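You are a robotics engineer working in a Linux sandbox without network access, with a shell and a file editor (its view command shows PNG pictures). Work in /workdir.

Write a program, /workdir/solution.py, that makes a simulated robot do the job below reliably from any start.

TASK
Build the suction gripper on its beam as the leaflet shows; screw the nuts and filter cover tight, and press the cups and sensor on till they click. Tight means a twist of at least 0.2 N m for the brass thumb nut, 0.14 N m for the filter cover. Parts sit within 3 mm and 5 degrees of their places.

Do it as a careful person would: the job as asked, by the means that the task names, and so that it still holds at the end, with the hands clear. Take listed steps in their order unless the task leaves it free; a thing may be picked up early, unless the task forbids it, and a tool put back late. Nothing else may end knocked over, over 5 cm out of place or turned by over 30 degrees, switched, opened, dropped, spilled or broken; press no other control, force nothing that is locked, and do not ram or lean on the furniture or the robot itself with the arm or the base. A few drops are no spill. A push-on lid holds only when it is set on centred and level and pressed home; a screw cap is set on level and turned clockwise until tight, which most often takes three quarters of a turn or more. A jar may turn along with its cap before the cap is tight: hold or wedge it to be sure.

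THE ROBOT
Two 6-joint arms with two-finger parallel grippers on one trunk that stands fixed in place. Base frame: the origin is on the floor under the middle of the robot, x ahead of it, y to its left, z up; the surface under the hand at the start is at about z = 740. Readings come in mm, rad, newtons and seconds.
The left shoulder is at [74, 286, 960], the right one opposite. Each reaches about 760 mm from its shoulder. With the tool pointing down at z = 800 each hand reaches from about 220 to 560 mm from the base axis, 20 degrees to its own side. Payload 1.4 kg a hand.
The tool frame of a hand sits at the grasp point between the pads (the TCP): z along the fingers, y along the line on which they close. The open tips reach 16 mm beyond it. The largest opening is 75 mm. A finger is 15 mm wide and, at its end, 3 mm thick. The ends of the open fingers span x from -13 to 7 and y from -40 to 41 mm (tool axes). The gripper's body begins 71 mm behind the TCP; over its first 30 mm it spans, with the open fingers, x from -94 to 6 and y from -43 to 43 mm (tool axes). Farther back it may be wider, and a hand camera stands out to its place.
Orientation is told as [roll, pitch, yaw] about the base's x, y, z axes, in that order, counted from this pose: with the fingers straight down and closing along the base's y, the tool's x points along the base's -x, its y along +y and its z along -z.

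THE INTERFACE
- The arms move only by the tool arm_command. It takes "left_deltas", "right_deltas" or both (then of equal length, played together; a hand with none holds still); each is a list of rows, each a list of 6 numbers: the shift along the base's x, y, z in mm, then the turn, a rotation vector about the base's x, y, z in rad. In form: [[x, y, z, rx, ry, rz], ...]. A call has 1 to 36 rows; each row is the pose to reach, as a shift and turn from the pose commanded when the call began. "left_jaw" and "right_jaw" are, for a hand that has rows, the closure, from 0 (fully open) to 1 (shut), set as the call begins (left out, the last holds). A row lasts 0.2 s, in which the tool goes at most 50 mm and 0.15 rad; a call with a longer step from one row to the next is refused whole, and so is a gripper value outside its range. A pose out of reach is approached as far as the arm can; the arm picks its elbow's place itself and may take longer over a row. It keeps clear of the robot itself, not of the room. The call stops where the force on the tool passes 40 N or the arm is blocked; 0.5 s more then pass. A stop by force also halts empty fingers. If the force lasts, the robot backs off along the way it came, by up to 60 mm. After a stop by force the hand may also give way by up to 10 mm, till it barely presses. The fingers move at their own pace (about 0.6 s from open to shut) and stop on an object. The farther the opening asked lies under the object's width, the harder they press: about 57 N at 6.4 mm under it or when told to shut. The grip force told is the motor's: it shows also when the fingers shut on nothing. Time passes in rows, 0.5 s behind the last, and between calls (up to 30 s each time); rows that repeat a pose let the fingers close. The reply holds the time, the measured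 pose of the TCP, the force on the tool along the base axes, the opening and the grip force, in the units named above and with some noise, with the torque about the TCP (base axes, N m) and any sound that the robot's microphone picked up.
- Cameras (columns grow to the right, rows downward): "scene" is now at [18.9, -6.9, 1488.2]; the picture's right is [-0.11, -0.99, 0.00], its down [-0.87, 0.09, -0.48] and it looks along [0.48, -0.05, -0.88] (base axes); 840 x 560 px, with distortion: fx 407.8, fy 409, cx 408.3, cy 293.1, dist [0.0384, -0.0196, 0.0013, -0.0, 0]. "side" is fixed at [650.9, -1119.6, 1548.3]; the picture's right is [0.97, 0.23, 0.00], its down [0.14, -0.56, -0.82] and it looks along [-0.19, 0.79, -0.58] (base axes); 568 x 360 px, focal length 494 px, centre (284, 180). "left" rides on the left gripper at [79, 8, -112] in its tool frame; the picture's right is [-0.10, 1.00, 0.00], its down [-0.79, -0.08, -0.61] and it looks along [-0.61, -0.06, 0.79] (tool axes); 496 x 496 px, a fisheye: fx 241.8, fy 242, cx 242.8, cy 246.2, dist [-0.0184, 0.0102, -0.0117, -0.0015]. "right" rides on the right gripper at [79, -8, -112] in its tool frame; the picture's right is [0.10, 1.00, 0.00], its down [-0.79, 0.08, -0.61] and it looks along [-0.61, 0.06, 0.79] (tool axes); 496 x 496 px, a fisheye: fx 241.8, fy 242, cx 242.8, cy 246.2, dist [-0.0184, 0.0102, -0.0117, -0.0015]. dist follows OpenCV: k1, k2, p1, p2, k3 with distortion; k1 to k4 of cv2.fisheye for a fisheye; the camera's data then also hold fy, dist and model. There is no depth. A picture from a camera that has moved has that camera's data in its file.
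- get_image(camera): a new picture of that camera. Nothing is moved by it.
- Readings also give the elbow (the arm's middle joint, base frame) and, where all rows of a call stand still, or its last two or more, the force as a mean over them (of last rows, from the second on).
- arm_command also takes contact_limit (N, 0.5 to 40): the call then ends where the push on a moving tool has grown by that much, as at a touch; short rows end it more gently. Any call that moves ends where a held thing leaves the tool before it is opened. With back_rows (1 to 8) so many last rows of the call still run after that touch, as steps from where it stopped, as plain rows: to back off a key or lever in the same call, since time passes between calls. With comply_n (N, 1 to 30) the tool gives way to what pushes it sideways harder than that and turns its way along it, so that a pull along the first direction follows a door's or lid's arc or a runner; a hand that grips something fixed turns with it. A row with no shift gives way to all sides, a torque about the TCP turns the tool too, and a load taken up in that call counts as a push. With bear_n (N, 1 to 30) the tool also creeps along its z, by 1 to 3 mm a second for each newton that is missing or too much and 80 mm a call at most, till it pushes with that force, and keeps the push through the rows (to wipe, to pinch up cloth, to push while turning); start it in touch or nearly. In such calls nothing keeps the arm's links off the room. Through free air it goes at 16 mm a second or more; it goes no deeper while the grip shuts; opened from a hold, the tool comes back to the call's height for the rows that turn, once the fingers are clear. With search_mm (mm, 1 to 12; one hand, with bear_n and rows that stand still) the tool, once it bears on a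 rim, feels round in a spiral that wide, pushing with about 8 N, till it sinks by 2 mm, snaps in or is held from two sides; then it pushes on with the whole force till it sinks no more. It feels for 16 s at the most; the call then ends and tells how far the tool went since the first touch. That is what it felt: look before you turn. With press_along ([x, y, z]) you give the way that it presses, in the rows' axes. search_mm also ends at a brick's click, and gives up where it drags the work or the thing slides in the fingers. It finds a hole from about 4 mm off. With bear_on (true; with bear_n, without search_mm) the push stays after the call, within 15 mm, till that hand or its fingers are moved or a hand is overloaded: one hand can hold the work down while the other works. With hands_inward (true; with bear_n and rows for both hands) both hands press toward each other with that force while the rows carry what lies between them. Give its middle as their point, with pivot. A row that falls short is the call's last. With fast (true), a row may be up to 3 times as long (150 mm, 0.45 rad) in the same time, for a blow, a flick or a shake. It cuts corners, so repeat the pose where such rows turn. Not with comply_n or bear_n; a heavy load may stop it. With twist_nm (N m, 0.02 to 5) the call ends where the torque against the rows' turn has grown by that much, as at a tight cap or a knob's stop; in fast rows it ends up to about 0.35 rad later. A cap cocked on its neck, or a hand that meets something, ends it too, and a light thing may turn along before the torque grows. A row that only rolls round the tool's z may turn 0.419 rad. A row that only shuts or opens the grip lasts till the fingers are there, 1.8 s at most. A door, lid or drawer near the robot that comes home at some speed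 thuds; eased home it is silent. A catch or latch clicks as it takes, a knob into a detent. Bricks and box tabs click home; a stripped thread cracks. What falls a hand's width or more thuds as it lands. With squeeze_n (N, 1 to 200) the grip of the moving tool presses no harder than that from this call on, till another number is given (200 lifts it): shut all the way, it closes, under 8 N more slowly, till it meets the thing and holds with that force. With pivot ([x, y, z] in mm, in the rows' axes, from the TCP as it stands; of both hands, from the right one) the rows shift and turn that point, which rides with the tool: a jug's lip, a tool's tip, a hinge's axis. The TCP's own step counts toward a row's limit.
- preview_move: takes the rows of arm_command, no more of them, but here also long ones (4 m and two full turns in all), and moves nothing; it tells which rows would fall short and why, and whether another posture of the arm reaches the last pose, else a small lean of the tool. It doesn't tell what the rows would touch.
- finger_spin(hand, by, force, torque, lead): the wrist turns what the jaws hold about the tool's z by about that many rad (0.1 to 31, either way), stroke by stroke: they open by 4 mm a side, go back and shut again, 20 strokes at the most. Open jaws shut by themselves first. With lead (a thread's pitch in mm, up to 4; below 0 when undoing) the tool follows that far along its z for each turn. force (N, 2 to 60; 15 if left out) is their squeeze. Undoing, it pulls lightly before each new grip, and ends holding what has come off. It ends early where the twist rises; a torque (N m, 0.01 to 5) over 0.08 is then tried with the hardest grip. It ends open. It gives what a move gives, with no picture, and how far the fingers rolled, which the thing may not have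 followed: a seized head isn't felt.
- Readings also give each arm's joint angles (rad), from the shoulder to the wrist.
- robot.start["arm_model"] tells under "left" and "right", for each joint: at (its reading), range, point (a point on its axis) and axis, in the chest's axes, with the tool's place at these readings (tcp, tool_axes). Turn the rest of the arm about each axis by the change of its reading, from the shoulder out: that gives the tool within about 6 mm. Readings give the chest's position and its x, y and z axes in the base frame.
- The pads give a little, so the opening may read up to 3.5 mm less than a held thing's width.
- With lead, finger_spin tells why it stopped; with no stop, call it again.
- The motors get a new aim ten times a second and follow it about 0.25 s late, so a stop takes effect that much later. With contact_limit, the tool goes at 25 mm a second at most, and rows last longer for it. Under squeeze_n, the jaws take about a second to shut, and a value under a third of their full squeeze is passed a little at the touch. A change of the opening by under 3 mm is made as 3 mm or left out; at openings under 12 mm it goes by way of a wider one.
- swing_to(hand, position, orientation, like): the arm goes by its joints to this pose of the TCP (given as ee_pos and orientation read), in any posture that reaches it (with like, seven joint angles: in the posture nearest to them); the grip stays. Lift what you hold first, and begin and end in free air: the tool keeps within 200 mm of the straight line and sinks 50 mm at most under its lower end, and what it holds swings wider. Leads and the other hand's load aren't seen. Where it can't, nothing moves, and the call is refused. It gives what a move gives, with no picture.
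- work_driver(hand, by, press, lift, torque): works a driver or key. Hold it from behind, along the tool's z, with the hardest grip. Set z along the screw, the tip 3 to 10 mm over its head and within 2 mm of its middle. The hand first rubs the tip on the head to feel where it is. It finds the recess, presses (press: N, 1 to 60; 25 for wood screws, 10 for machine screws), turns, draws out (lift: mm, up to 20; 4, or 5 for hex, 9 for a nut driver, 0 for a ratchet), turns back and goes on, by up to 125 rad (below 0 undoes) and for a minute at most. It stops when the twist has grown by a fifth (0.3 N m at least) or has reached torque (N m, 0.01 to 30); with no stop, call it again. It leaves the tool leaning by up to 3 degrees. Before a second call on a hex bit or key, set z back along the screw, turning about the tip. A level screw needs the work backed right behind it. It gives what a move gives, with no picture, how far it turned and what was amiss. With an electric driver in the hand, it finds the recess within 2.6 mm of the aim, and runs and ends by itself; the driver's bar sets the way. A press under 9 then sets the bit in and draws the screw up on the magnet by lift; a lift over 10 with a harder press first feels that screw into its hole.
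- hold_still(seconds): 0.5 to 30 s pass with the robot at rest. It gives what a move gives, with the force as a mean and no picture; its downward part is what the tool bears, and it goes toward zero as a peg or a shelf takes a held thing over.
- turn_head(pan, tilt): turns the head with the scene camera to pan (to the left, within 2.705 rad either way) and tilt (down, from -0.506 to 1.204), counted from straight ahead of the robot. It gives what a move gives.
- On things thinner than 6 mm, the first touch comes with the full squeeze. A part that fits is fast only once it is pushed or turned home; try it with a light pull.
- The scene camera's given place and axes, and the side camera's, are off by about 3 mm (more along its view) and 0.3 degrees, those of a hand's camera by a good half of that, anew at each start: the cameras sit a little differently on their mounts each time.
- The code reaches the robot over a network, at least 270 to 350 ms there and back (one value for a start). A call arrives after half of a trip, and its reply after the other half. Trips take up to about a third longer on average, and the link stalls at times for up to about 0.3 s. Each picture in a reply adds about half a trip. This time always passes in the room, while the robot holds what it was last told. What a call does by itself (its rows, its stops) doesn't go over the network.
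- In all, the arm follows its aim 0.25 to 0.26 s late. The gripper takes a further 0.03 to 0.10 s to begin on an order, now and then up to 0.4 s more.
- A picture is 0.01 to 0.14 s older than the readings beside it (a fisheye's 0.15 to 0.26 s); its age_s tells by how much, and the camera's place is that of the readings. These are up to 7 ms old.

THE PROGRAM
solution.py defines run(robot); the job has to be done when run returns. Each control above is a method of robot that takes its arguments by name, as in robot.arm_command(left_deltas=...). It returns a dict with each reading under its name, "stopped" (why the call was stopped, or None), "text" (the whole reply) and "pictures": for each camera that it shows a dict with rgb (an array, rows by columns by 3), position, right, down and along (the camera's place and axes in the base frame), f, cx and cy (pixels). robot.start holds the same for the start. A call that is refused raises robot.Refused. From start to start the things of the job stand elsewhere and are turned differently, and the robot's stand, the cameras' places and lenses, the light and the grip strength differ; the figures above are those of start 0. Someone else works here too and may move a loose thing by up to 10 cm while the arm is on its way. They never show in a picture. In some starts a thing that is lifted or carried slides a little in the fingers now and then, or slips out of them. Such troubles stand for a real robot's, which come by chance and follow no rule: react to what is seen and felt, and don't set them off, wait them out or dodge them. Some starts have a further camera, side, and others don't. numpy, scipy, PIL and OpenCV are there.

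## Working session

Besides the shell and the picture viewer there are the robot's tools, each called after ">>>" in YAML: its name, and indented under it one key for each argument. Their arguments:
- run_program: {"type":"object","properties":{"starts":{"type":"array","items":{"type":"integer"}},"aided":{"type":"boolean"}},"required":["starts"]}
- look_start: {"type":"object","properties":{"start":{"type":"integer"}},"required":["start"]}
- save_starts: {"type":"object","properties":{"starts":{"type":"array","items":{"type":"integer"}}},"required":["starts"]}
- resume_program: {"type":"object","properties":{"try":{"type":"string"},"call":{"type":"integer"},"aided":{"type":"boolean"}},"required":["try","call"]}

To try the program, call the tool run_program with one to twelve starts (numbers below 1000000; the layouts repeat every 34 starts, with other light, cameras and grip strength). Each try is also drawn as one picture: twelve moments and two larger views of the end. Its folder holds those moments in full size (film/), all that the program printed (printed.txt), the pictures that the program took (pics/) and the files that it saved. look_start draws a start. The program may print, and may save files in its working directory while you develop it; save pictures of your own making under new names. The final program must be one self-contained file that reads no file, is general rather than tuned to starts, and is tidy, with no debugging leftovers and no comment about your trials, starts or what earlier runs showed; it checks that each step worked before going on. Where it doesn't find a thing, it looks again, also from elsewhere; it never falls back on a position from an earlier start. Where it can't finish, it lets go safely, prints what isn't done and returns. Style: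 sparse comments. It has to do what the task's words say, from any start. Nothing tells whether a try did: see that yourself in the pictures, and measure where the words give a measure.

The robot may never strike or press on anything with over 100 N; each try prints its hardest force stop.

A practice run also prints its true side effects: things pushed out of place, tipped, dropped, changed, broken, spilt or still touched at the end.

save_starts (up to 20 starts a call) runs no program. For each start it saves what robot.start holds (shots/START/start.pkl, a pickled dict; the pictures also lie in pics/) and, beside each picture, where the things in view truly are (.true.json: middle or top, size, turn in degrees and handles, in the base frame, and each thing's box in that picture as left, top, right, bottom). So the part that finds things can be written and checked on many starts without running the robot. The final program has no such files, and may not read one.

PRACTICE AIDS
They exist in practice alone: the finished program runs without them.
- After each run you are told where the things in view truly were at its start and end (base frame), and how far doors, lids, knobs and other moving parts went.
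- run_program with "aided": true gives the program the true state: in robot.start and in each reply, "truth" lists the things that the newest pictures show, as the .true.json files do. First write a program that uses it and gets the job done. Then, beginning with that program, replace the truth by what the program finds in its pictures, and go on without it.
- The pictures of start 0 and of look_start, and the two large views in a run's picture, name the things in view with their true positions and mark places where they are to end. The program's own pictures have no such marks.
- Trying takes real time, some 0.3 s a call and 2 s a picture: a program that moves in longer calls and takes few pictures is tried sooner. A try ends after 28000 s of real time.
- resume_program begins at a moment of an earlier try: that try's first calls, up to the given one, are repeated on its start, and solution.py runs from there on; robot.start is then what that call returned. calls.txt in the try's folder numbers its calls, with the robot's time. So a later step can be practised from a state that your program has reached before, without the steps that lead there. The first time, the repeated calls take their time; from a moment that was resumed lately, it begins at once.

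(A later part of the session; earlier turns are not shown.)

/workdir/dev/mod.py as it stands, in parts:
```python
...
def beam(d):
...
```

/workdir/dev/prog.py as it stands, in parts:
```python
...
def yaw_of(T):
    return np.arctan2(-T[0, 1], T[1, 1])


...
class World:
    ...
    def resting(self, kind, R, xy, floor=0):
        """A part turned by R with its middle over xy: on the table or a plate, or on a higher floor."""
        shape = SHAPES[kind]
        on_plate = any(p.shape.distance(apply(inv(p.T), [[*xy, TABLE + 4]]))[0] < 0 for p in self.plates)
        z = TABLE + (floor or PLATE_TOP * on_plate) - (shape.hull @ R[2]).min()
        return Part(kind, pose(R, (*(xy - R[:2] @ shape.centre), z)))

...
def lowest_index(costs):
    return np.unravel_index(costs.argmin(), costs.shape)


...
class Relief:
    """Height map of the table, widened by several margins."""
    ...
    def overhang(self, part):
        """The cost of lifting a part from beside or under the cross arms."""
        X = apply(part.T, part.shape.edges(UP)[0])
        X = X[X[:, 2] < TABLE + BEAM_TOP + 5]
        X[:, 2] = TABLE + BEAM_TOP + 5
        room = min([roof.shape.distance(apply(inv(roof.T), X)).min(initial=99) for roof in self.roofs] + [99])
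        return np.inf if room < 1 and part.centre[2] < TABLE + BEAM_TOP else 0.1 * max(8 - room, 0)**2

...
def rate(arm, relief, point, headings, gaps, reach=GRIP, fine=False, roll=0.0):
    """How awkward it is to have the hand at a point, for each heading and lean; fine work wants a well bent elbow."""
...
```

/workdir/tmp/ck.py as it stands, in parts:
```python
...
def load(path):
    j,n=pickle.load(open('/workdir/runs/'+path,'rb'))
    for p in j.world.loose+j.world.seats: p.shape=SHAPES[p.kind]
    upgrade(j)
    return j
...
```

```bash
cd /workdir; tail -c +29901 src/50_plan.py; ls runs/054_start119 runs/054_start119/film | head -40
```

```text
values(), key=lambda shove: shove.cost)[:14]:
            there = self.world.resting(part.kind, part.T[:3, :3], (part.centre + shove.stroke - 7 * unit(shove.stroke))[:2])
            moves.append(shove._replace(cost=shove.cost + 0.5 * (min(self.effort(there, relief), 25) - 25)))
        return cheapest(move for move in moves if move.cost < 1.5 and len(self.world.shoved) < 14)

    def freeing(self, part):
        """A move for a part that lies on the work, or so close to it that it cannot be taken."""
        off = abs(part.centre - self.world.beam.p)
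        if not self.world.bars or off[0] > 140 or off[1] > 260:
            return NO_MOVE
        move = self.clearing(part) if off[2] > BEAM_TOP else NO_MOVE
        if move.part is None and self.effort(part, Relief(self.world, self.world.loose)) == np.inf:
            return self.shoving(part) if distance(part.centre) <= FAR or off[0] < 85 else self.dragging(part)
        return move

    def stance(self, point, seat):
        """The best hand for pressing at a point, with its heading and lean."""
        relief, tables = Relief(self.world, [seat]), []
        for arm in self.arms:
            askew = wrap(HEADINGS - bearing(point - shoulder(arm.name)))[:, None] / rad(30)
            tables.append(rate(arm, relief, point, HEADINGS, [0], TIP, True) + 6 * np.maximum(rad(30) - LEANS, 0) + askew**2)
        n, i, k = lowest_index(np.array(tables))
        if not np.isfinite(tables[n][i, k]):
            raise Trouble(f"no room to press the {seat.kind}")
        return self.arms[n], HEADINGS[i], LEANS[k]

    def sweep(self, seat, opening):
        """The best hand and lean for screwing a part, and the headings between which it turns."""
        relief, point, best = Relief(self.world, [seat]), apply(seat.home, HANDLES[seat.kind][0].point), (np.inf,)
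        for arm in self.arms:
            costs = rate(arm, relief, point, HEADINGS, [opening]) + 3.0 * (LEANS < 0)
            for steps in range(3, 17):
                window = np.array([np.roll(costs, -n, 0) for n in range(steps + 1)])
                total = window.max(0) + window.mean(0) + 3 * (16 / steps - 1)
                i, k = lowest_index(total)
                if total[i, k] < best[0]:
                    best = total[i, k], arm, LEANS[k], HEADINGS[i] + steps * rad(7.5), HEADINGS[i]
        if not np.isfinite(best[0]):
            raise Trouble(f"no room to turn the {seat.kind}")
        return best[1:]
runs/054_start119:
calls.pkl
calls.txt
ck
film
film.png
log.txt
pics
printed.txt
solution.py
v

runs/054_start119/film:
00_0s.png
01_108s.png
02_175s.png
03_348s.png
04_676s.png
05_937s.png
06_1294s.png
07_1597s.png
08_2185s.png
09_2976s.png
10_3304s.png
11_3799s.png
```

```bash
cd /workdir; awk '$1>=742 && $1<=942' runs/054_start119/log.txt | grep -v " look \| search \|checkpoint" | cut -c1-200
```

```text
 742 1891.8   blob ['cup'] 0 [571.11 114.18] 0.83 0.68 ('cup', array([571.2, 113.8, 749.4]), 81)
 742 1891.8 ===== SHOVE -1.3 cup at [571. 114. 749.] tilt 81 left axis [ 0.35 -0.61 -0.71] y [ 0.36  0.79 -0.5 ] tip [562. 137. 746.] stroke [ 10. -23.   0.]
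 749 1909.8 shove from [ 1.16  0.72  0.74 -0.23 -0.18  0.37] [ 0.5 -0.5 -0.9] []
 750 1912.9 shove to [-0.3   2.28 -0.22  0.16  0.68  0.47] [ 1.  -0.3  0.2]
 758 1932.8   blob ['cup'] 0 [572.5  102.81] 0.85 0.7 ('cup', array([572.7, 101.2, 749.7]), 81)
 758 1932.8 ===== SHOVE -0.5 cup at [573. 101. 750.] tilt 81 left axis [ 0.3   0.3  -0.91] y [-0.71  0.71  0.  ] tip [564.  80. 755.] stroke [ 8. 18.  0.]
 768 1958.6 shove from [-1.26  1.17  0.79  0.51  0.63  0.33] [ 1.4 -0.6  0.6] []
 769 1961.5 shove to [-3.01 -1.47 -5.5   0.22  0.45 -0.29] [ 2.8 -1.9 -2.4]
 777 1983.9   blob ['cup'] 0 [563.97 115.5 ] 0.85 0.77 ('cup', array([565.9, 112.4, 749.8]), 81)
 777 1983.9 ===== SHOVE -2.2 cup at [566. 112. 750.] tilt 81 left axis [ 0.21 -0.79 -0.57] y [-0.15  0.55 -0.82] tip [543. 122. 755.] stroke [18. -8.  0.]
 784 2003.1 shove from [-1.37  0.89 -0.34  0.11  0.5   0.17] [ 0.6 -0.5  0.3] []
 785 2005.9 shove to [-0.99  1.49 -0.08 -0.01  0.89  0.24] [1.7 0.9 0.3]
 793 2027.7   blob ['cup'] 0 [569.65 108.68] 0.85 0.7 ('cup', array([571.3, 107.4, 750.1]), 80)
 793 2027.7 ===== SHOVE -0.2 cup at [571. 107. 750.] tilt 80 left axis [ 0.41 -0.71 -0.57] y [ 0.41  0.7  -0.58] tip [555. 124. 747.] stroke [ 11. -11.   0.]
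 800 2045.5 shove from [ 0.91 -0.17  0.35 -0.25  0.04  0.14] [ 1.2 -0.5 -0.1] []
 801 2048.0 shove to [-0.78  1.48  0.34  0.08  0.2   0.28] [-0.2  0.7  0.3]
 809 2068.4   blob ['cup'] 0 [573.85 104.49] 0.85 0.61 ('cup', array([575.1, 103.4, 750.1]), 83)
 809 2068.4 ===== SHOVE -6.3 cup at [575. 103. 750.] tilt 83 left axis [ 0.   -0.71 -0.71] y [1. 0. 0.] tip [575. 128. 756.] stroke [  0. -20.   0.]
 819 2089.6 shove from [ 0.37  1.6  -0.35 -0.7  -0.07  0.02] [-0.1  0.4 -0.1] []
 820 2092.5 shove to [ 4.03  2.44  2.84 -0.11 -0.67  0.36] [-2.   0.5  0.8]
 828 2113.9   blob ['cup'] 0 [575.17  96.61] 0.88 0.63 ('cup', array([576.3,  96.2, 750. ]), 82)
 828 2113.9 ===== SHOVE -7.3 cup at [576.  96. 750.] tilt 82 left axis [ 0.   -0.57 -0.82] y [1. 0. 0.] tip [586. 119. 755.] stroke [ -8. -18.   0.]
 836 2136.9 shove from [ 0.73  0.28  0.3  -0.13  0.12  0.2 ] [-4.8  0.9 -2.1] []
 837 2139.8 shove to [ 0.32  0.26  0.08 -0.06  0.18  0.2 ] [ 5.5 -0.1  0.7]
 845 2162.3   blob ['cup'] 0 [568.95  91.49] 0.88 0.64 ('cup', array([568.9,  90.8, 750.3]), 84)
 845 2162.3 ===== SHOVE -0.6 cup at [569.  91. 750.] tilt 84 left axis [ 0.55  0.15 -0.82] y [-0.26  0.97  0.  ] tip [548.  82. 756.] stroke [14.  6.  0.]
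 852 2178.7 shove from [-0.3   0.28 -0.44  0.2  -0.07 -0.28] [-1.4  1.1 -1. ] []
 853 2181.3 shove to [-1.21  1.67  0.21  0.58  0.31 -0.18] [ 0.3  0.3 -0.9]
 861 2201.4   blob ['cup'] 0 [574.62  94.51] 0.88 0.7 ('cup', array([575.5,  94.4, 749.9]), 83)
 861 2201.4 ===== SHOVE -8.7 cup at [576.  94. 750.] tilt 83 left axis [ 0.   -0.57 -0.82] y [1. 0. 0.] tip [585. 118. 755.] stroke [ -8. -18.   0.]
 868 2219.4 shove from [-0.93 -1.32 -0.1  -0.11  0.18 -0.27] [ 2.9 -0.3  0.2] []
 869 2222.0 shove to [ 2.03  0.5   0.43  0.08 -0.56  0.06] [ 1.6  0.1 -0.2]
 877 2244.6   blob ['cup'] 0 [571.94  90.76] 0.87 0.63 ('cup', array([572.8,  90. , 749.7]), 84)
 877 2244.6 ===== SHOVE -1.1 cup at [573.  90. 750.] tilt 84 left axis [ 0.3   0.3  -0.91] y [-0.71  0.71  0.  ] tip [589. 106. 755.] stroke [-25. -25.   0.]
 882 2262.2    ! stopped=stopped in row 13 (left hand): the arm was blocked (hand on something outside); the commanded pose is now the measured one stopped in row 13 (left hand)=the arm was blocked (h
 882 2262.2 TROUBLE Trouble('the left hand met something') 
 884 2266.7 ===== SHOVE 0.0 cup at [573.  90. 750.] tilt 84 left axis [ 0.41  0.11 -0.91] y [0.44 0.85 0.3 ] tip [559.  76. 755.] stroke [11. 11.  0.]
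 886 2273.6    ! stopped=stopped in row 9 (left hand): the arm was blocked; the commanded pose is now the measured one stopped in row 9 (left hand)=the arm was blocked; the commanded pose is now the m
 886 2273.6 TROUBLE Trouble('the left hand met something') 
 888 2278.1 ===== SHOVE 0.3 cup at [573.  90. 750.] tilt 84 left axis [ 0.37  0.21 -0.91] y [-0.5   0.87  0.  ] tip [565.  70. 755.] stroke [10. 23.  0.]
 895 2293.8 shove from [ 0.89 -0.21  0.02  0.13  0.06 -0.02] [ 3.7 -1.5 -0.7] []
 896 2296.8 shove to [-2.43  2.63 -8.38  0.48  0.94  0.07] [ 3.3 -1.  -1.2]
 904 2317.5   blob ['cup'] 0 [545.32  74.86] 0.86 0.77 ('cup', array([546.7,  73.8, 749.2]), 81)
 904 2317.5 ===== SHOVE -0.2 cup at [547.  74. 749.] tilt 81 left axis [ 0.26  0.   -0.97] y [0. 1. 0.] tip [531.  90. 755.] stroke [ 11. -11.   0.]
 911 2335.7 shove from [-0.28 -0.19 -0.48  0.06  0.19 -0.04] [ 0.9 -0.3 -0.3] []
 912 2338.2 shove to [-0.14  0.44  0.97  0.11  0.1   0.14] [ 3.4 -1.7  0.7]
 920 2357.6   blob ['cup'] 0 [551.98  68.93] 0.88 0.63 ('cup', array([553.6,  68.4, 749.7]), 82)
 920 2357.6 ===== SHOVE -9.7 cup at [554.  68. 750.] tilt 82 left axis [ 0.   -0.26 -0.97] y [1. 0. 0.] tip [533.  60. 755.] stroke [18.  8.  0.]
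 930 2382.0 shove from [ 0.21  1.27  6.51 -0.48  0.13  0.18] [1.1 0.5 2.6] []
 931 2385.0 shove to [-0.41 -4.23  7.43 -0.22 -0.44 -0.36] [0.8 0.2 0.9]
 939 2406.0   blob ['cup'] 0 [553.35  68.91] 0.86 0.69 ('cup', array([553.9,  68.3, 749.5]), 83)
 939 2406.0 =====   0.2 cup       at [294.  57.] tilt 0 left h((0, 0, 13), None, 0) o39 pick(-45,25) -> SEAT [549. 117.] (-22,25)
 941 2414.0   refit cup 0.78 88 [-0.23 -4.67  0.36 -0.   -0.   -0.  ] [294.47  56.59 751.71]
```

View /workdir/runs/054_start119/film.png

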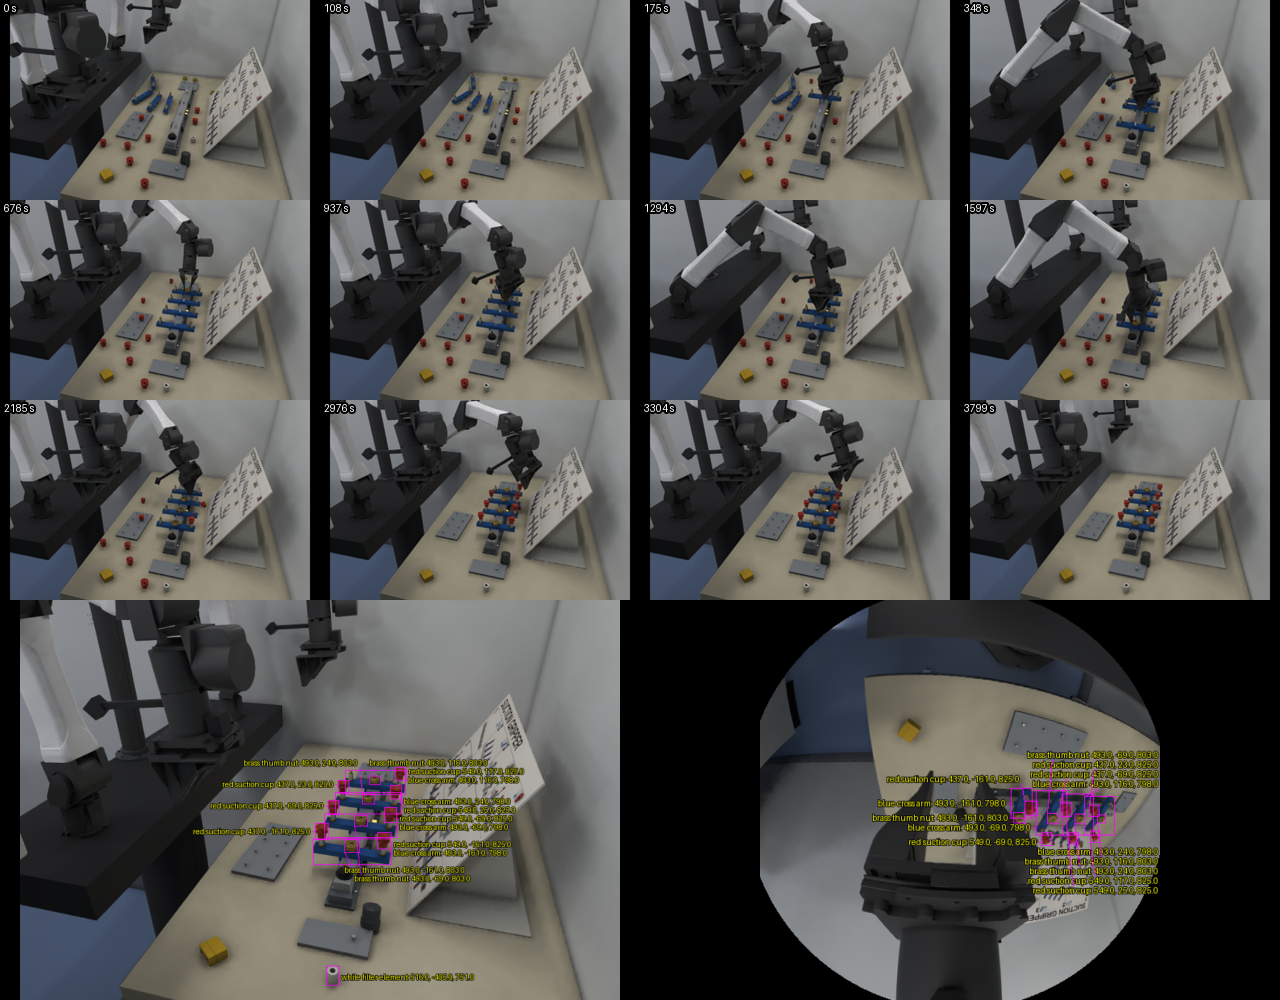

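```bash
cd /workdir; awk '$1>=983 && $1<=1062' runs/054_start104/log.txt | grep -v " search \|checkpoint" | cut -c1-200; grep -n "blob \['nut" runs/054_start104/log.txt | head -12 | cut -c1-160
```

```text
 985 2624.5 look right 0.61 [ 0.35 -0.93  0.17 -0.1   0.01 -0.13]
 985 2624.5   measure nut 0.59 90 [-0.21  0.36  0.47 -0.43  1.47 -0.04]
 985 2624.5 TROUBLE Moved('the nut is not where it was') 
 987 2630.8 ===== DRAG 4.6 nut at [763. 202. 747.] tilt 0 left axis [ 0.8  -0.34 -0.5 ] y [0.59 0.58 0.56] tip [763. 202. 757.] stroke [-79.  62.  -0.]
 990 2642.0 look left 0.45 [-2.78 -0.83 -4.06 -0.02  0.8  -0.14]
 990 2642.0   refit nut 0.01 107 [-0.08  0.14 -0.07 -0.   -0.    0.  ] [762.76 201.78 747.  ]
 990 2642.0    absent? nut [762.76 201.78 747.  ] 0.01 107.65 0.0
 990 2642.0 TROUBLE Moved('the nut is not where it was') 
 994 2651.3 look left 0.0 [0. 0. 0. 0. 0. 0.]
 996 2654.8 look left 0.0 [ 0.  0.  0. -0.  0. -0.]
 998 2658.8 look left 0.0 [0. 0. 0. 0. 0. 0.]
 998 2658.8   blob ['nut', 'sensor'] 0 [750. 230.] 0.89 0.32 ('nut', array([751.9, 230.6, 747. ]), 0)
 998 2658.8 ===== DRAG 3.4 nut at [752. 231. 747.] tilt 0 left axis [ 0.79 -0.3  -0.54] y [0.59 0.59 0.54] tip [752. 231. 757.] stroke [-100.   10.   -0.]
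1000 2665.2 look left 0.58 [ 2.96 -1.91  3.68 -0.41 -0.84 -0.19]
1000 2665.2   refit nut 0.68 107 [ 7.58 -4.59  0.4  -0.   -0.   -0.  ] [751.95 230.63 747.  ]
1000 2665.2 TROUBLE Moved('the nut lies elsewhere') 
1002 2669.9 ===== DRAG 3.9 nut at [760. 226. 747.] tilt 0 left axis [ 0.84 -0.2  -0.5 ] y [0.49 0.67 0.56] tip [760. 226. 757.] stroke [-81.  59.  -0.]
1004 2672.9 look left 0.64 [-0.08 -0.31  0.05  0.25  0.01 -0.23]
1004 2672.9   refit nut 0.56 104 [ 1.12  3.53  1.32 -0.   -0.    0.  ] [759.52 226.05 747.4 ]
1007 2678.2 look left 0.51 [ 0.06 -0.33  0.36 -0.03 -0.04 -0.09]
1011 2685.9 drag from [ 0.59 -0.22  5.12 -0.11 -0.58 -0.14] [-0.3  0.2  0.2] []
1013 2693.0 drag [-0.51 -0.07  1.21 -0.07 -0.31 -0.14] [ -9.17  -9.86 -15.56  -0.69   2.02  -1.7 ] [ 5.34 -1.94  0.2 ]
1018 2702.2 look left 0.84 [ 0.24 -0.43 -0.06 -0.03 -0.06 -0.  ]
1020 2706.2 look left 0.72 [-0.14 -0.73  0.28 -0.03 -0.09 -0.  ]
1022 2711.2 look left 0.0 [0. 0. 0. 0. 0. 0.]
1022 2711.2   blob ['nut', 'sensor'] 0 [762.62 228.22] 0.89 0.39 ('nut', array([764. , 228.1, 747. ]), 0)
1022 2711.2 ===== DRAG 4.4 nut at [764. 228. 747.] tilt 0 left axis [ 0.84 -0.2  -0.5 ] y [0.49 0.67 0.56] tip [764. 228. 757.] stroke [-90.   9.  -0.]
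1024 2718.4 look left 0.6 [ 0.15 -0.67  0.98 -0.08 -0.1  -0.11]
1024 2718.4   refit nut 0.57 107 [ 1.46 -2.28  1.25 -0.   -0.    0.  ] [763.98 228.05 747.  ]
1027 2723.5 look left 0.0 [ 0.  0.  0. -0.  0.  0.]
1029 2727.8 drag from [ 0.28 -0.26  2.8   0.14  0.19 -0.08] [-0.4 -0.4 -0.4] []
1031 2734.4 drag [ 0.14 -0.18  0.28  0.14  0.09 -0.06] [ -6.72  -0.73 -14.32  -0.31   1.75   0.5 ] [ 5.88 -0.17  0.49]
1036 2744.3 look left 0.74 [ 0.18 -0.15 -1.3   0.04 -0.02  0.06]
1038 2748.3 look left 0.0 [0. 0. 0. 0. 0. 0.]
1040 2753.7 look left 0.73 [-0.6   0.63 -0.46 -0.02  0.06  0.09]
1040 2753.7   blob ['nut', 'sensor'] 0 [768.57 244.59] 0.89 0.51 ('nut', array([771.7, 242.9, 747. ]), 0)
1040 2753.7 ===== DRAG 5.1 nut at [772. 243. 747.] tilt 0 left axis [ 0.84 -0.3  -0.46] y [0.54 0.62 0.57] tip [772. 243. 757.] stroke [-74.  51.  -0.]
1042 2759.2 look left 0.58 [ 0.23 -0.06  0.55  0.01 -0.09 -0.01]
1042 2759.2   refit nut 0.6 107 [-1.25  4.76  0.3  -0.   -0.   -0.  ] [771.66 242.95 747.  ]
1045 2764.6 look left 0.6 [ 1.51  0.42  1.06 -0.28  0.11 -0.13]
1046 2769.2 drag from [-0.53  0.72  1.59  0.08  0.24 -0.06] [-0.3  0.2  0.1] []
1048 2775.8 drag [-1.49  0.79 -0.43  0.09  0.4  -0.06] [ -7.87  -8.06 -13.02   1.22   1.73  -1.94] [ 6.88 -1.68  1.19]
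1053 2785.7 look left 0.0 [0. 0. 0. 0. 0. 0.]
1055 2789.7 look left 0.7 [ 0.16 -0.68 -1.14  0.21 -0.3   0.  ]
1057 2795.3 look left 0.0 [0. 0. 0. 0. 0. 0.]
1057 2795.3   blob ['nut', 'sensor'] 0 [777.68 251.81] 0.88 0.44 ('nut', array([776.3, 250.8, 754.4]), 93)
1057 2795.3 ===== DRAG 5.5 nut at [776. 251. 754.] tilt 93 left axis [ 0.89 -0.18 -0.42] y [0.42 0.7  0.58] tip [776. 251. 770.] stroke [-88. -17.  -0.]
1059 2802.6 look left 0.0 [ 0.  0.  0. -0.  0.  0.]
1059 2802.6   refit nut 0.71 102 [-4.12 -4.74  0.84  0.    0.02  0.26] [776.32 250.81 754.35]
1059 2802.6 TROUBLE Moved('the nut lies elsewhere') 
1061 2807.1 ===== DRAG 5.1 nut at [772. 246. 755.] tilt 93 left axis [ 0.84 -0.29 -0.46] y [0.53 0.62 0.57] tip [772. 246. 771.] stroke [-94.  33.  -0.]
25:  30   66.6   blob ['nut', 'sensor'] 0 [527.65  53.76] 0.89 0.72 ('nut', array([528. ,  53.5, 747. ]), 0)
26:  30   66.6   blob ['nut', 'sensor'] 0 [510.4  -31.72] 0.89 0.69 ('sensor', array([510.7, -32.7, 749. ]), 90)
27:  30   66.6   blob ['nut', 'sensor'] 0 [519.45 106.68] 0.89 0.53 ('nut', array([519.4, 106.1, 747. ]), 0)
28:  30   66.6   blob ['nut', 'sensor'] 0 [641.65 376.09] 0.88 0.53 ('nut', array([643.9, 376.6, 752.6]), 97)
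29:  30   66.6   blob ['nut', 'sensor'] 0 [754.24 221.58] 0.88 0.6 ('nut', array([758., 221., 747.]), 0)
44:  36   98.1   blob ['nut', 'sensor'] 0 [510.71 -31.81] 0.89 0.8 ('sensor', array([510.5, -32.8, 749. ]), 90)
48:  42  114.0   blob ['nut', 'sensor'] 0 [642.61 376.54] 0.89 0.32 ('nut', array([639.8, 376. , 753.3]), 82)
93: 100  253.7   blob ['nut', 'sensor'] 0 [757.2 197.6] 0.88 0.58 ('nut', array([762.8, 201.8, 747. ]), 0)
94: 100  253.7   blob ['nut', 'sensor'] 0 [640.62 342.95] 0.86 0.52 ('nut', array([640.4, 346.3, 754.1]), 86)
745: 998 2658.8   blob ['nut', 'sensor'] 0 [750. 230.] 0.89 0.32 ('nut', array([751.9, 230.6, 747. ]), 0)
762:1022 2711.2   blob ['nut', 'sensor'] 0 [762.62 228.22] 0.89 0.39 ('nut', array([764. , 228.1, 747. ]), 0)
773:1040 2753.7   blob ['nut', 'sensor'] 0 [768.57 244.59] 0.89 0.51 ('nut', array([771.7, 242.9, 747. ]), 0)
```

```bash
cd /workdir/tmp; cat ck.py; cat r1.py; ls ../runs/054_start119/ck | tr '\n' ' '; echo; ls ../runs/054_start104/ck | tr '\n' ' '; echo; cd ..; grep -c "not in the fingers" runs/0{48,50,54}_*/log.txt | grep -v ":0"; grep -c "SHOVE" runs/0{48,50,54}_*/log.txt | grep -v ":0"
```

```text
import sys,pickle;sys.path.insert(0,'/workdir/dev');import prog;from prog import *
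sys.modules['prog']=prog
def load(path):
    j,n=pickle.load(open('/workdir/runs/'+path,'rb'))
    for p in j.world.loose+j.world.seats: p.shape=SHAPES[p.kind]
    upgrade(j)
    return j
def upgrade(j):
    if hasattr(prog,'upgrade_job'): prog.upgrade_job(j)
def showholds(P,p,rel=None):
    for h in P.holds(p,rel or Relief(P.world,p)):
        i,k=lowest_index(h.costs);print('   ',h.arm.name,h.handle.point,h.handle.axis,h.handle.lift,h.opening,round(np.degrees(wrap(h.headings[i]))),round(np.degrees(LEANS[k])),h.costs[i,k].round(1))
from ck import *
import time
for path in sys.argv[1:]:
    j=load(path);w=j.world;P=Planner(w,j.arms)
    print(path,'beam',w.beam.p,[s.kind[:3] for s in w.fitted])
    bare=Relief(w,w.loose)
    for p in w.loose:
        d=distance(p.centre)
        if d>675:
            t=time.time();m=P.dragging(p)
            print('  ',p.kind,p.centre.round(),round(np.degrees(tilt_of(p.T))),'dist',round(d),'effort bare',round(P.effort(p,bare),1),'now',round(P.effort(p,Relief(w,[p])),1),round(time.time()-t,1),'s')
            if m.part: print('     ',describe(m),'after',P.effort(Part(p.kind,shifted(p.T,m.stroke)),Relief(w,[p])))
    kind=next((s.kind for s in w.seats if not s.fast))
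    if any(p.kind==kind for p in w.loose):
        m=P.next_move(kind);print('  next',describe(m) if m.part else None)
1004.pkl 101.pkl 1038.pkl 1052.pkl 1079.pkl 1091.pkl 1128.pkl 1140.pkl 1165.pkl 1177.pkl 1202.pkl 1214.pkl 1216.pkl 1224.pkl 1232.pkl 1240.pkl 1248.pkl 1256.pkl 1264.pkl 1272.pkl 1280.pkl 1288.pkl 1296.pkl 130.pkl 1304.pkl 1312.pkl 1320.pkl 1328.pkl 1336.pkl 1344.pkl 1352.pkl 1360.pkl 1368.pkl 1376.pkl 1384.pkl 1392.pkl 1400.pkl 1408.pkl 1416.pkl 1424.pkl 1432.pkl 1440.pkl 1448.pkl 1456.pkl 1464.pkl 1472.pkl 1480.pkl 1488.pkl 1496.pkl 1504.pkl 151.pkl 1512.pkl 1520.pkl 1528.pkl 177.pkl 209.pkl 234.pkl 30.pkl 314.pkl 340.pkl 420.pkl 445.pkl 523.pkl 56.pkl 568.pkl 643.pkl 670.pkl 681.pkl 686.pkl 717.pkl 735.pkl 751.pkl 770.pkl 786.pkl 802.pkl 821.pkl 83.pkl 838.pkl 854.pkl 870.pkl 884.pkl 888.pkl 897.pkl 913.pkl 932.pkl 990.pkl 
1002.pkl 1015.pkl 1033.pkl 104.pkl 1050.pkl 1061.pkl 1071.pkl 111.pkl 1131.pkl 1152.pkl 1171.pkl 1188.pkl 1205.pkl 1223.pkl 1232.pkl 1276.pkl 1320.pkl 1328.pkl 1336.pkl 1344.pkl 1394.pkl 1402.pkl 1411.pkl 142.pkl 1455.pkl 1463.pkl 173.pkl 230.pkl 254.pkl 260.pkl 286.pkl 30.pkl 319.pkl 348.pkl 388.pkl 482.pkl 511.pkl 54.pkl 638.pkl 646.pkl 665.pkl 680.pkl 701.pkl 878.pkl 94.pkl 985.pkl 987.pkl 992.pkl 
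runs/048_start35/log.txt:1
runs/048_start38/log.txt:2
runs/048_start47/log.txt:1
runs/048_start52/log.txt:2
runs/048_start61/log.txt:1
runs/048_start67/log.txt:1
runs/048_start78/log.txt:1
runs/050_start41/log.txt:2
runs/050_start48/log.txt:2
runs/050_start55/log.txt:3
runs/050_start59/log.txt:1
runs/054_start104/log.txt:1
runs/054_start105/log.txt:1
runs/054_start108/log.txt:2
runs/054_start119/log.txt:1
runs/050_start41/log.txt:1
runs/050_start42/log.txt:7
runs/050_start55/log.txt:1
runs/054_start104/log.txt:1
runs/054_start119/log.txt:14
runs/054_start126/log.txt:1
```

```bash
cd /workdir; cat src/40_world.py
```

```text
# ---------------------------------------------------------------- the table

CELL = 2.5
GRID = np.stack(np.meshgrid(np.arange(100, 1020, CELL), np.arange(-620, 620, CELL), indexing="ij"), -1)
REACH = np.array([norm(GRID - shoulder(hand)[:2], axis=-1) for hand in SIDE])
NEAREST = REACH.min(0)
OTHER, WOOD, GREY, GOLD, RED, BLUE = range(6)
KINDS_BY_TINT = {BLUE: ["cross arm"], GOLD: ["nut", "sensor"], RED: ["cup"], GREY: ["cover", "filter"]}
TILTS = {"nut": (45, 90, 135), "cup": (80,), "filter": (90,), "cover": (90,)}
SLIDES = (0, -12, 12, -24, 24, -36, 36)     # a cross arm's picture fits nearly as well when slid along its length


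def cells(X):
    ij = np.clip(np.round((X[..., :2] - GRID[0, 0]) / CELL).astype(int), 0, np.array(GRID.shape[:2]) - 1)
    return ij[..., 0], ij[..., 1]


def platform_gap(X):
    return np.hypot(np.maximum(X[..., 0] - PLATFORM[0], 0), np.maximum(X[..., 2] - PLATFORM[1], 0))


def disc(radius):
    n = int(radius / CELL + 0.5)
    return (np.hypot(*np.mgrid[-n:n + 1, -n:n + 1]) * CELL <= radius + 0.5).astype(np.uint8)


def tint_of(colour):
    r, g, b = np.moveaxis(colour, -1, 0)
    rules = [(r > 1.6 * g + 4, RED), (b > 1.5 * r + 6, BLUE), ((g > 1.6 * b + 4) & (r > g), GOLD),
             (b > 0.84 * r, GREY), (g > 70, WOOD)]
    return np.select(*zip(*rules), OTHER).astype(np.uint8)


class Level:
    """What some views show at each cell of a level, apart from the bodies already known."""

    def __init__(self, views, height, area, known, top):
        self.views, self.area = views, area
        self.points = np.c_[GRID[area], np.full(area.sum(), TABLE + height)]
        self.tints, self.greens, self.weights = [], [], []
        for view in views:
            uv = np.zeros(GRID.shape)
            uv[area] = view.project(self.points)
            colour = sample(view.image, uv)[area]
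            self.tints.append(tint_of(colour))
            self.greens.append(colour[:, 1].copy())
            D = self.points - view.eye
            far, ground = norm(D, axis=1), self.points - D * (height - 1) / D[:, 2:]
            self.weights.append(view.shows(self.points) * np.minimum(280 / far, 1.4)**3 * (far < 560) * top[cells(ground)])
        self.doubt = 0.02 + 0.12 * sum(self.weights)
        self.explain(known)

    def explain(self, bodies):
        for view, tints, greens, weights in zip(self.views, self.tints, self.greens, self.weights):
            k = np.flatnonzero(weights)
            D = self.points[k] - view.eye
            depth, colour, who = cast(bodies, view.eye, unit(D))
            k, far, depth, colour = (a[who != -1] for a in (k, norm(D, axis=1), depth, colour))
            alike = (tints[k] != GREY) | ((greens[k] > 0.58 * colour[:, 1]) & (greens[k] < 1.25 * colour[:, 1]))
            weights[k[(depth < far) | ((tint_of(colour) == tints[k]) & alike)]] = 0

    def share(self, tint):
        votes = np.zeros(self.area.shape, np.float32)
        votes[self.area] = sum(w * (t == tint) for t, w in zip(self.tints, self.weights)) / (sum(self.weights) + self.doubt)
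        return votes


def find_rectangle(votes, width, length, yaws, rim=8):
    """The rectangle that stands out best from its rim: how well, and its pose on the table."""
    n = int((np.hypot(width, length) / 2 + rim) / CELL) + 1
    spots, best = np.moveaxis(np.mgrid[-n:n + 1, -n:n + 1], 0, -1) * CELL, (-1, None)
    for yaw in yaws:
        out = (abs(spots @ rz(yaw)[:2, :2]) - [width / 2, length / 2]).max(-1)
        inner = np.clip(0.5 - out / CELL, 0, 1)
        ring = np.clip(0.5 - (out - rim) / CELL, 0, 1) - inner
        merit = cv2.filter2D(votes, -1, inner / inner.sum() - 0.7 * ring / ring.sum(), borderType=cv2.BORDER_CONSTANT)
        ij = np.unravel_index(merit.argmax(), merit.shape)
        if merit[ij] > best[0]:
            best = merit[ij], pose(rz(yaw), (*GRID[ij], TABLE))
    return best


def draw(heights, body):
    """Raises a height map to the top of each of the body's solids."""
    for solid in body.shape.solids:
        X = apply(body.T, solid.hull)
        lo, hi = cells(X.min(0) - CELL), cells(X.max(0) + CELL)
        patch = heights[lo[0]:hi[0] + 1, lo[1]:hi[1] + 1]
        outline = cv2.convexHull(np.round((X[:, :2] - GRID[lo])[:, ::-1] / CELL * 16).astype(np.int32))
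        inside = cv2.fillConvexPoly(np.zeros(patch.shape, np.uint8), outline, 1, shift=4) > 0
        patch[inside] = np.maximum(patch[inside], X[:, 2].max())


class World:
    def __init__(self, beam):
        self.beam, self.seats = beam, seats_on(beam)
        self.plates, self.leaflet, self.loose = [], [], []
        self.blobs, self.vacated, self.shoved = [], [], []
        self.top, self.wall = np.ones(GRID.shape[:2], bool), np.inf

    @property
    def fitted(self):
        return [seat for seat in self.seats if seat.filled]

    @property
    def bars(self):
        return [seat for seat in self.fitted if seat.kind == "cross arm"]

    @property
    def marks(self):
        """The things whose places are known best."""
        return [self.beam] + [seat for seat in self.seats if seat.fast and seat.kind in ("cross arm", "nut")]

    def bodies(self, *without):
        return [b for b in [self.beam] + self.plates + self.leaflet + self.loose + self.fitted if b not in without]

    def around(self, body, reach=150):
        return [b for b in self.bodies(body) if norm(b.centre - body.centre) < b.shape.radius + body.shape.radius + reach]

    def missing(self, kind):
        return max(NEEDED[kind] - sum(p.kind == kind for p in self.loose + self.fitted), 0)

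    def ground(self):
        """Heights of the table, the robot's own platform and the leaflet."""
        heights = np.where(GRID[..., 0] < PLATFORM[0], PLATFORM[1], TABLE).astype(np.float32)
        heights[GRID[..., 0] < 108] = 1000
        for body in self.leaflet:
            foot = (GRID - body.p[:2]) @ rz(yaw_of(body.T))[:2, :2]
            under = (foot[..., 0] > -3) & (abs(foot[..., 1]) < body.shape.hull[:, 1].max() + 3)
            heights[under] += np.minimum((foot[under, 0] + 3) * np.tan(LEAFLET_SLOPE), 270)
        return heights

    def map_table(self, views):
        """Finds the table's top, the leaflet and the plates."""
        everywhere = np.ones(GRID.shape[:2], bool)
        level = Level(views, 1, everywhere, [self.beam], everywhere)
        wood, grey = level.share(WOOD), level.share(GREY)
        _, labels, stats, _ = cv2.connectedComponentsWithStats(cv2.erode((wood > 0.5).astype(np.uint8), disc(4)))
        outline = cv2.findNonZero((labels == 1 + stats[1:, cv2.CC_STAT_AREA].argmax()).astype(np.uint8))
        self.wall = GRID[0, outline[..., 0].max(), 1] + 2 * CELL
        outline = np.round(cv2.boxPoints(cv2.minAreaRect(outline))).astype(np.int32)
        self.top = cv2.dilate(cv2.fillConvexPoly(np.zeros(wood.shape, np.uint8), outline, 1), disc(4)) > 0
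        foot = np.minimum(np.roll(grey, -2, 0), np.roll(wood, 3, 0)) * (abs(GRID[..., 0] - self.beam.p[0] - 150) < 120)
        merit, T = find_rectangle(foot, 8, 420, rad(np.arange(-20, 20.1, 0.5)))
        note('leaflet',merit,T[:3,3])
        self.leaflet = [Body(LEAFLET, T @ pose(ry(-LEAFLET_SLOPE), (-4, 0, 0)))] if merit > 0.25 else []
        votes, self.plates = Level(views, PLATE_TOP, self.top, [self.beam] + self.leaflet, self.top).share(GREY), []
        for shape in PLATES:
            merit, T = find_rectangle(votes, *np.ptp(shape.hull, axis=0)[:2], rad(np.arange(0, 180, 3)))
            if merit > 0.5:
                plate = Body(shape, T)
                locate(self.best_views(views, plate.centre, 4), plate, self.bodies(), [2, 2, 0.01, 1e-4, 1e-4, 0.03], (4, 3, 2))
                self.plates.append(plate)
                footprint = np.zeros_like(votes)
                draw(footprint, plate)
                votes[footprint > 0] = 0

    def best_views(self, views, point, count):
        """The nearest views with a free sight of the point, from different sides."""
        ring = point + corners((-12, 12), (-12, 12), (0, 8))
        known, ranked, chosen = self.bodies(), [], []
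        for view in views:
            far = norm(ring - view.eye, axis=1)
            clear = view.shows(ring) & (cast(known, view.eye, unit(ring - view.eye))[0] > far - 10)
            if clear.mean() > 0.6:
                ranked.append((clear.mean()**2 / far.mean(), view))
        while ranked and len(chosen) < count:
            ranked.sort(key=lambda r: r[0])
            chosen.append(ranked.pop()[1])
            way = unit(chosen[-1].eye - point)
            ranked = [(w * min(1, 0.55 + 0.6 * norm(unit(v.eye - point) - way)), v) for w, v in ranked]
        return chosen

    def resting(self, kind, R, xy, floor=0):
        """A part turned by R with its middle over xy: on the table or a plate, or on a higher floor."""
        shape = SHAPES[kind]
        on_plate = any(p.shape.distance(apply(inv(p.T), [[*xy, TABLE + 4]]))[0] < 0 for p in self.plates)
        z = TABLE + (floor or PLATE_TOP * on_plate) - (shape.hull @ R[2]).min()
        return Part(kind, pose(R, (*(xy - R[:2] @ shape.centre), z)))

    def guesses(self, kind, xy, yaw, usual, floor):
        """Ways in which a part may rest, each with the spread of its fit."""
        flat, turning, free = [5, 5, 0.01, 1e-4, 1e-4, 1e-4], [5, 5, 0.01, 1e-4, 1e-4, 0.2], [5, 5, 2, 0.15, 0.15, 0.25]
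        ways = [rz(a) for a in np.arange(12) * np.pi / 6]
        if kind == "cross arm" and usual:
            return [(self.resting(kind, rz(yaw), xy + slide * rz(yaw)[:2, 1], floor), turning) for slide in SLIDES]
        if kind == "cross arm":
            turns = [(rz(yaw) @ ry(rad(a)), free) for a in (90, -90, 110, -110)]
        elif kind == "sensor":
            faces = (ry(np.pi / 2), np.eye(3), rx(np.pi)) if usual else (rx(np.pi / 2),)
            turns = [(R @ face, turning) for face in faces for R in ways[:6 if abs(face[2, 2]) > 0.5 else 12]]
        elif usual:
            turns = [(np.eye(3), flat)] + [(rx(np.pi), flat)] * (kind in ("nut", "cup"))
        else:
            turns = [(R @ ry(rad(a)), free) for a in TILTS[kind] for R in ways] + [(rx(np.pi), flat)] * (kind == "cover")
        return [(self.resting(kind, R, xy, floor), spread) for R, spread in turns]

    def identify(self, views, kinds, xy, yaw, floor):
        """The kind and pose that best explain the edges round a spot: score and part."""
        views = self.best_views(views, np.r_[xy, TABLE + floor + 12], 3)
        others = [b for b in self.bodies() if norm(b.centre[:2] - xy) < b.shape.radius + 150]
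        best = (0.0, None)
        for usual in (True, False):
            for kind in kinds if best[0] < 0.7 else ():
                tried = [(locate(views[:1], part, others, spread, (6, 4, 3, 2)), part, spread)
                         for part, spread in self.guesses(kind, xy, yaw, usual, floor)]
                for _, part, spread in sorted(tried, key=lambda t: -t[0])[:6]:
                    locate(views[::-1], part, others, spread, (4, 3, 2))
                    score = locate(views, part, others, np.minimum(spread, [1, 1, 1, 0.05, 0.05, 0.05]), (3, 2))
                    score -= 0.1 * (not usual or part.T[2, 2] < -0.9) + 0.06 * max(abs(self.support_gap(part, others)) - 1.5, 0)
                    best = max(best, (score, part), key=lambda b: b[0])
        if best[1] and best[1].kind == "sensor" and sum(seam(view, best[1]) for view in views) < -0.03:
            best[1].T = best[1].flipped.T
        return best

    @staticmethod
    def support_gap(part, others):
        """How far a part floats over what is under and round it; below 0 where it overlaps."""
        X = apply(part.T, np.vstack([part.shape.hull, part.shape.centre]))
        return min([X[:, 2].min() - TABLE] + [b.shape.distance(apply(inv(b.T), X)).min() for b in others])

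    def search(self, views):
        """Adds the parts that the views show and that are not yet known, on the table and on the work."""
        (taken, work), self.blobs = np.zeros((2, *self.top.shape), np.float32), []
        for body in self.leaflet:
            draw(taken, body)
        draw(work, self.beam)
        top = cv2.erode(self.top.astype(np.uint8), disc(3)) > 0
        area = top & (cv2.dilate(taken, disc(6)) == 0) & (work == 0) & (NEAREST < 750)
        for body in self.bars:
            draw(work, body)
        found = self.search_level(Level(views, 12, area, self.bodies(), top), KINDS_BY_TINT)
        if self.missing("filter") or self.missing("cover"):
            found += self.search_level(Level(views, 22, area, self.bodies(), top), [GREY])
        for floor in (BEAM_TOP, BEAM_TOP - BAR_FOOT + BAR_TOP) if self.bars else ():
            area = cv2.dilate((abs(work - TABLE - floor) < 1).astype(np.uint8), disc(8)) > 0
            tints = [tint for tint in (GOLD, RED) if any(map(self.missing, KINDS_BY_TINT[tint]))]
            found += self.search_level(Level(views, floor + 9, area, self.bodies(), top), tints, floor) if tints else []
        return found

    def search_level(self, level, tints, floor=0):
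        taken, spot, found = np.zeros(GRID.shape[:2], np.float32), disc(7), []
        for part in self.loose:
            draw(taken, part)
        for tint in tints:
            kinds, untried = KINDS_BY_TINT[tint], (cv2.dilate(taken, disc(4)) == 0).astype(np.float32)
            for _ in range(NEEDED[kinds[0]] + (9 if tint == GREY else 5)):
                votes = level.share(tint) * untried
                dense = cv2.filter2D(votes, -1, spot / spot.sum())
                if dense.max() < (0.4 if tint == GREY else 0.5) or (tint == GREY and not any(map(self.missing, kinds))):
                    break
                if tint == BLUE:
                    merit, T = find_rectangle(votes, 22, 140, rad(np.arange(0, 180, 6)))
                    xy, yaw = T[:2, 3], yaw_of(T)
                    if merit < 0.3:
                        break
                else:
                    xy, yaw = GRID[np.unravel_index(dense.argmax(), dense.shape)], 0.0
                    for _ in range(4):
                        w = (votes > 0.6 * dense.max()) * (norm(GRID - xy, axis=-1) < 24) + 1e-12
                        xy = np.tensordot(w, GRID, 2) / w.sum()
                score, part = self.identify(level.views, kinds, xy, yaw, floor)
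                note('  blob', kinds, floor, xy, float(dense.max()), score, part and (part.kind, part.centre.round(1), round(np.degrees(tilt_of(part.T)))))
                untried[norm(GRID - xy, axis=-1) < 20] = 0
                if part and score + 0.4 * dense.max() > (0.62 if self.missing(part.kind) and not floor else 0.75):
                    part.score = score
                    self.loose.append(part)
                    found.append(part)
                    level.explain([part])
                else:
                    self.blobs.append((score + 0.4 * dense.max(), kinds, xy))
        return found

    def suspects(self):
        """Spots of the right colour for a missing part at which the last search made out nothing."""
        blobs = sorted(self.blobs, key=lambda blob: -blob[0])
        return [xy for merit, kinds, xy in blobs if merit > 0.33 and any(map(self.missing, kinds))]

    def absent(self, view, part, fit):
        """Whether a view shows plainly that the part is not where it was."""
        if fit.count < 15 or fit.score > 0.4:
            return False
        points = apply(fit.D @ part.T, part.shape.centre + 0.6 * (part.shape.edges(UP)[0] - part.shape.centre))
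        points = points[view.shows(points)]
        _, colour, who = cast([part.moved(fit.D)] + self.around(part), view.eye, unit(points - view.eye))
        if (who == 0).sum() < 20:
            return False
        seen = sample(view.image, view.project(points[who == 0])[None])[0]
        glare = seen[:, 1] > 1.2 * COLOUR["table"][1]
        agree = np.mean(glare | (tint_of(seen) == tint_of(colour[who == 0])))
        note('   absent?', part.kind, part.centre, fit.score, fit.count, agree)
        return agree < (0.7 if fit.score < 0.08 else 0.5)

    def recheck(self, view, point, without):
        """Forgets the parts near a point that have been moved, and returns them."""
        near = [p for p in self.loose if p is not without and norm(p.centre - point) < 130 + p.shape.radius
                and not any(norm(p.centre - place) < 6 for place in self.vacated)]
        spread = [2.5, 2.5, 1.0, 1e-4, 1e-4, 0.03]
        gone = [p for p in near if self.absent(view, p, view.fit([p], self.around(p), spread, (5, 3, 2), p.centre))]
        self.loose = [p for p in self.loose if p not in gone]
        self.vacated += [p.centre for p in gone]
        return gone
```

```bash
cd /workdir/tmp; cat > f1.py <<'E'
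from ck import *
import time,re
j=load('054_start119/ck/735.pkl');w=j.world
print('beam',w.beam.p,'leaflet',[b.p for b in w.leaflet],[round(np.degrees(yaw_of(b.T))) for b in w.leaflet],[ (s.kind[:3],s.p.round()) for s in w.fitted if s.kind=='cup'])
for xy in [(557,125),(571,114),(573,101),(566,112),(576,96),(569,91),(547,74),(554,68),(540,70),(530,70),(560,50),(570,24),(560,-20),(545,-115),(572,-69)]:
    p=w.resting('cup',ry(rad(82)),np.array(xy,float))
    rel=Relief(w,[p]);out=[]
    for roll in (0,15,-15,30,-30):
      for lift in (1,4):
        for op in (38,32):
          for arm in j.arms:
            c=rate(arm,rel,p.centre+lift*UP,HEADINGS,(op,21),PINCH,roll=rad(roll))
            if np.isfinite(c.min()):
                i,k=lowest_index(c);out.append((round(float(c.min()),1),arm.name,roll,lift,op,round(np.degrees(HEADINGS[i])),round(np.degrees(LEANS[k])),int(np.isfinite(c.min(1)).sum())))
    print(xy,'overhang',round(rel.overhang(p),1),sorted(out)[:3])
E
python3 f1.py; python3 r1.py 054_start104/ck/30.pkl 054_start104/ck/142.pkl 054_start104/ck/173.pkl 054_start104/ck/286.pkl
```

```text
beam [492.33 -22.47 740.  ] leaflet [array([598.5, -32.6, 740. ])] [2] [('cup', array([ 549., -161.,  813.]))]
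(557, 125) overhang inf []
(571, 114) overhang inf []
(573, 101) overhang inf []
(566, 112) overhang inf []
(576, 96) overhang 1.9 [(3.9, 'left', 30, 4, 32, -22, 15, 2), (3.9, 'left', 30, 4, 38, -22, 15, 2), (4.8, 'left', 15, 1, 32, -30, 15, 1)]
(569, 91) overhang 0.1 [(6.9, 'right', -30, 4, 32, 68, 35, 1), (6.9, 'right', -30, 4, 38, 68, 35, 1)]
(547, 74) overhang 0.0 [(0.4, 'left', 0, 4, 32, 7, 20, 18), (0.4, 'left', 30, 1, 32, -60, 15, 9), (0.4, 'left', 30, 4, 32, -60, 20, 12)]
(554, 68) overhang 0.0 [(0.1, 'left', -15, 4, 32, -7, 20, 15), (0.1, 'left', 30, 4, 32, -53, 20, 8), (0.2, 'left', 15, 4, 32, -60, 20, 12)]
(540, 70) overhang 0.0 [(0.1, 'left', 0, 4, 32, 0, 20, 7), (0.3, 'left', -15, 4, 32, -7, 20, 8), (0.3, 'left', 0, 1, 32, 0, 20, 7)]
(530, 70) overhang 0.0 [(3.5, 'left', -15, 4, 32, -15, 10, 1), (3.5, 'left', -15, 4, 38, -15, 10, 1), (3.5, 'left', 0, 4, 32, 0, 10, 1)]
(560, 50) overhang 1.3 [(1.0, 'left', 15, 4, 32, -82, 30, 5), (1.0, 'left', 15, 4, 38, -82, 30, 5), (2.0, 'left', 15, 1, 32, -82, 30, 4)]
(570, 24) overhang inf []
(560, -20) overhang 0.0 [(0.2, 'right', -30, 4, 32, 53, 25, 6), (0.3, 'right', -30, 1, 32, 45, 25, 5), (0.4, 'right', -30, 4, 38, 53, 25, 5)]
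(545, -115) overhang 0.0 [(0.1, 'right', 0, 4, 32, 0, 20, 13), (0.4, 'right', -15, 4, 32, -7, 20, 12), (1.0, 'right', 0, 1, 32, 0, 25, 9)]
(572, -69) overhang inf []
054_start104/ck/30.pkl beam [596.29 -20.99 740.  ] []
   nut [758. 221. 747.] 0 dist 702 effort bare inf now inf 0.5 s
      DRAG 3.4 nut at [758. 221. 747.] tilt 0 left axis [ 0.78 -0.31 -0.54] y [0.6  0.59 0.54] tip [758. 221. 757.] stroke [-99.  11.  -0.] after 0.36881560817411013
  next  13.4 cup       at [658. -31.] tilt 0 right h((0, 0, 13), None, 6.5) PINCH 0 o39 pick(7,45) -> [ 542. -440.] (-15,45)
054_start104/ck/142.pkl beam [596.29 -20.99 740.  ] []
   nut [758. 221. 747.] 0 dist 702 effort bare inf now inf 0.2 s
   nut [763. 202. 747.] 0 dist 709 effort bare inf now inf 0.2 s
  next   1.4 cross arm at [444.  54.] tilt 0 right h((0, 0, 22), 0, 0) o38 pick(93,30) -> SEAT [ 596. -160.] (-0,30)
054_start104/ck/173.pkl beam [596.29 -20.99 740.  ] ['cro']
   nut [758. 221. 747.] 0 dist 702 effort bare inf now inf 0.2 s
   nut [763. 202. 747.] 0 dist 709 effort bare inf now inf 0.2 s
  next   3.9 cross arm at [394.  60.] tilt 0 left h((0, 0, 22), 0, 0) o38 pick(-82,45) -> SEAT [596.  25.] (-0,45)
054_start104/ck/286.pkl beam [596.29 -20.99 740.  ] ['cro', 'cro']
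   nut [758. 221. 747.] 0 dist 702 effort bare inf now inf 0.2 s
   nut [763. 202. 747.] 0 dist 709 effort bare inf now inf 0.2 s
  next   5.2 cross arm at [482. 341.] tilt 0 left h((0, 0, 22), 0, 0) o38 pick(108,30) -> SEAT [597. 118.] (-0,30)
```

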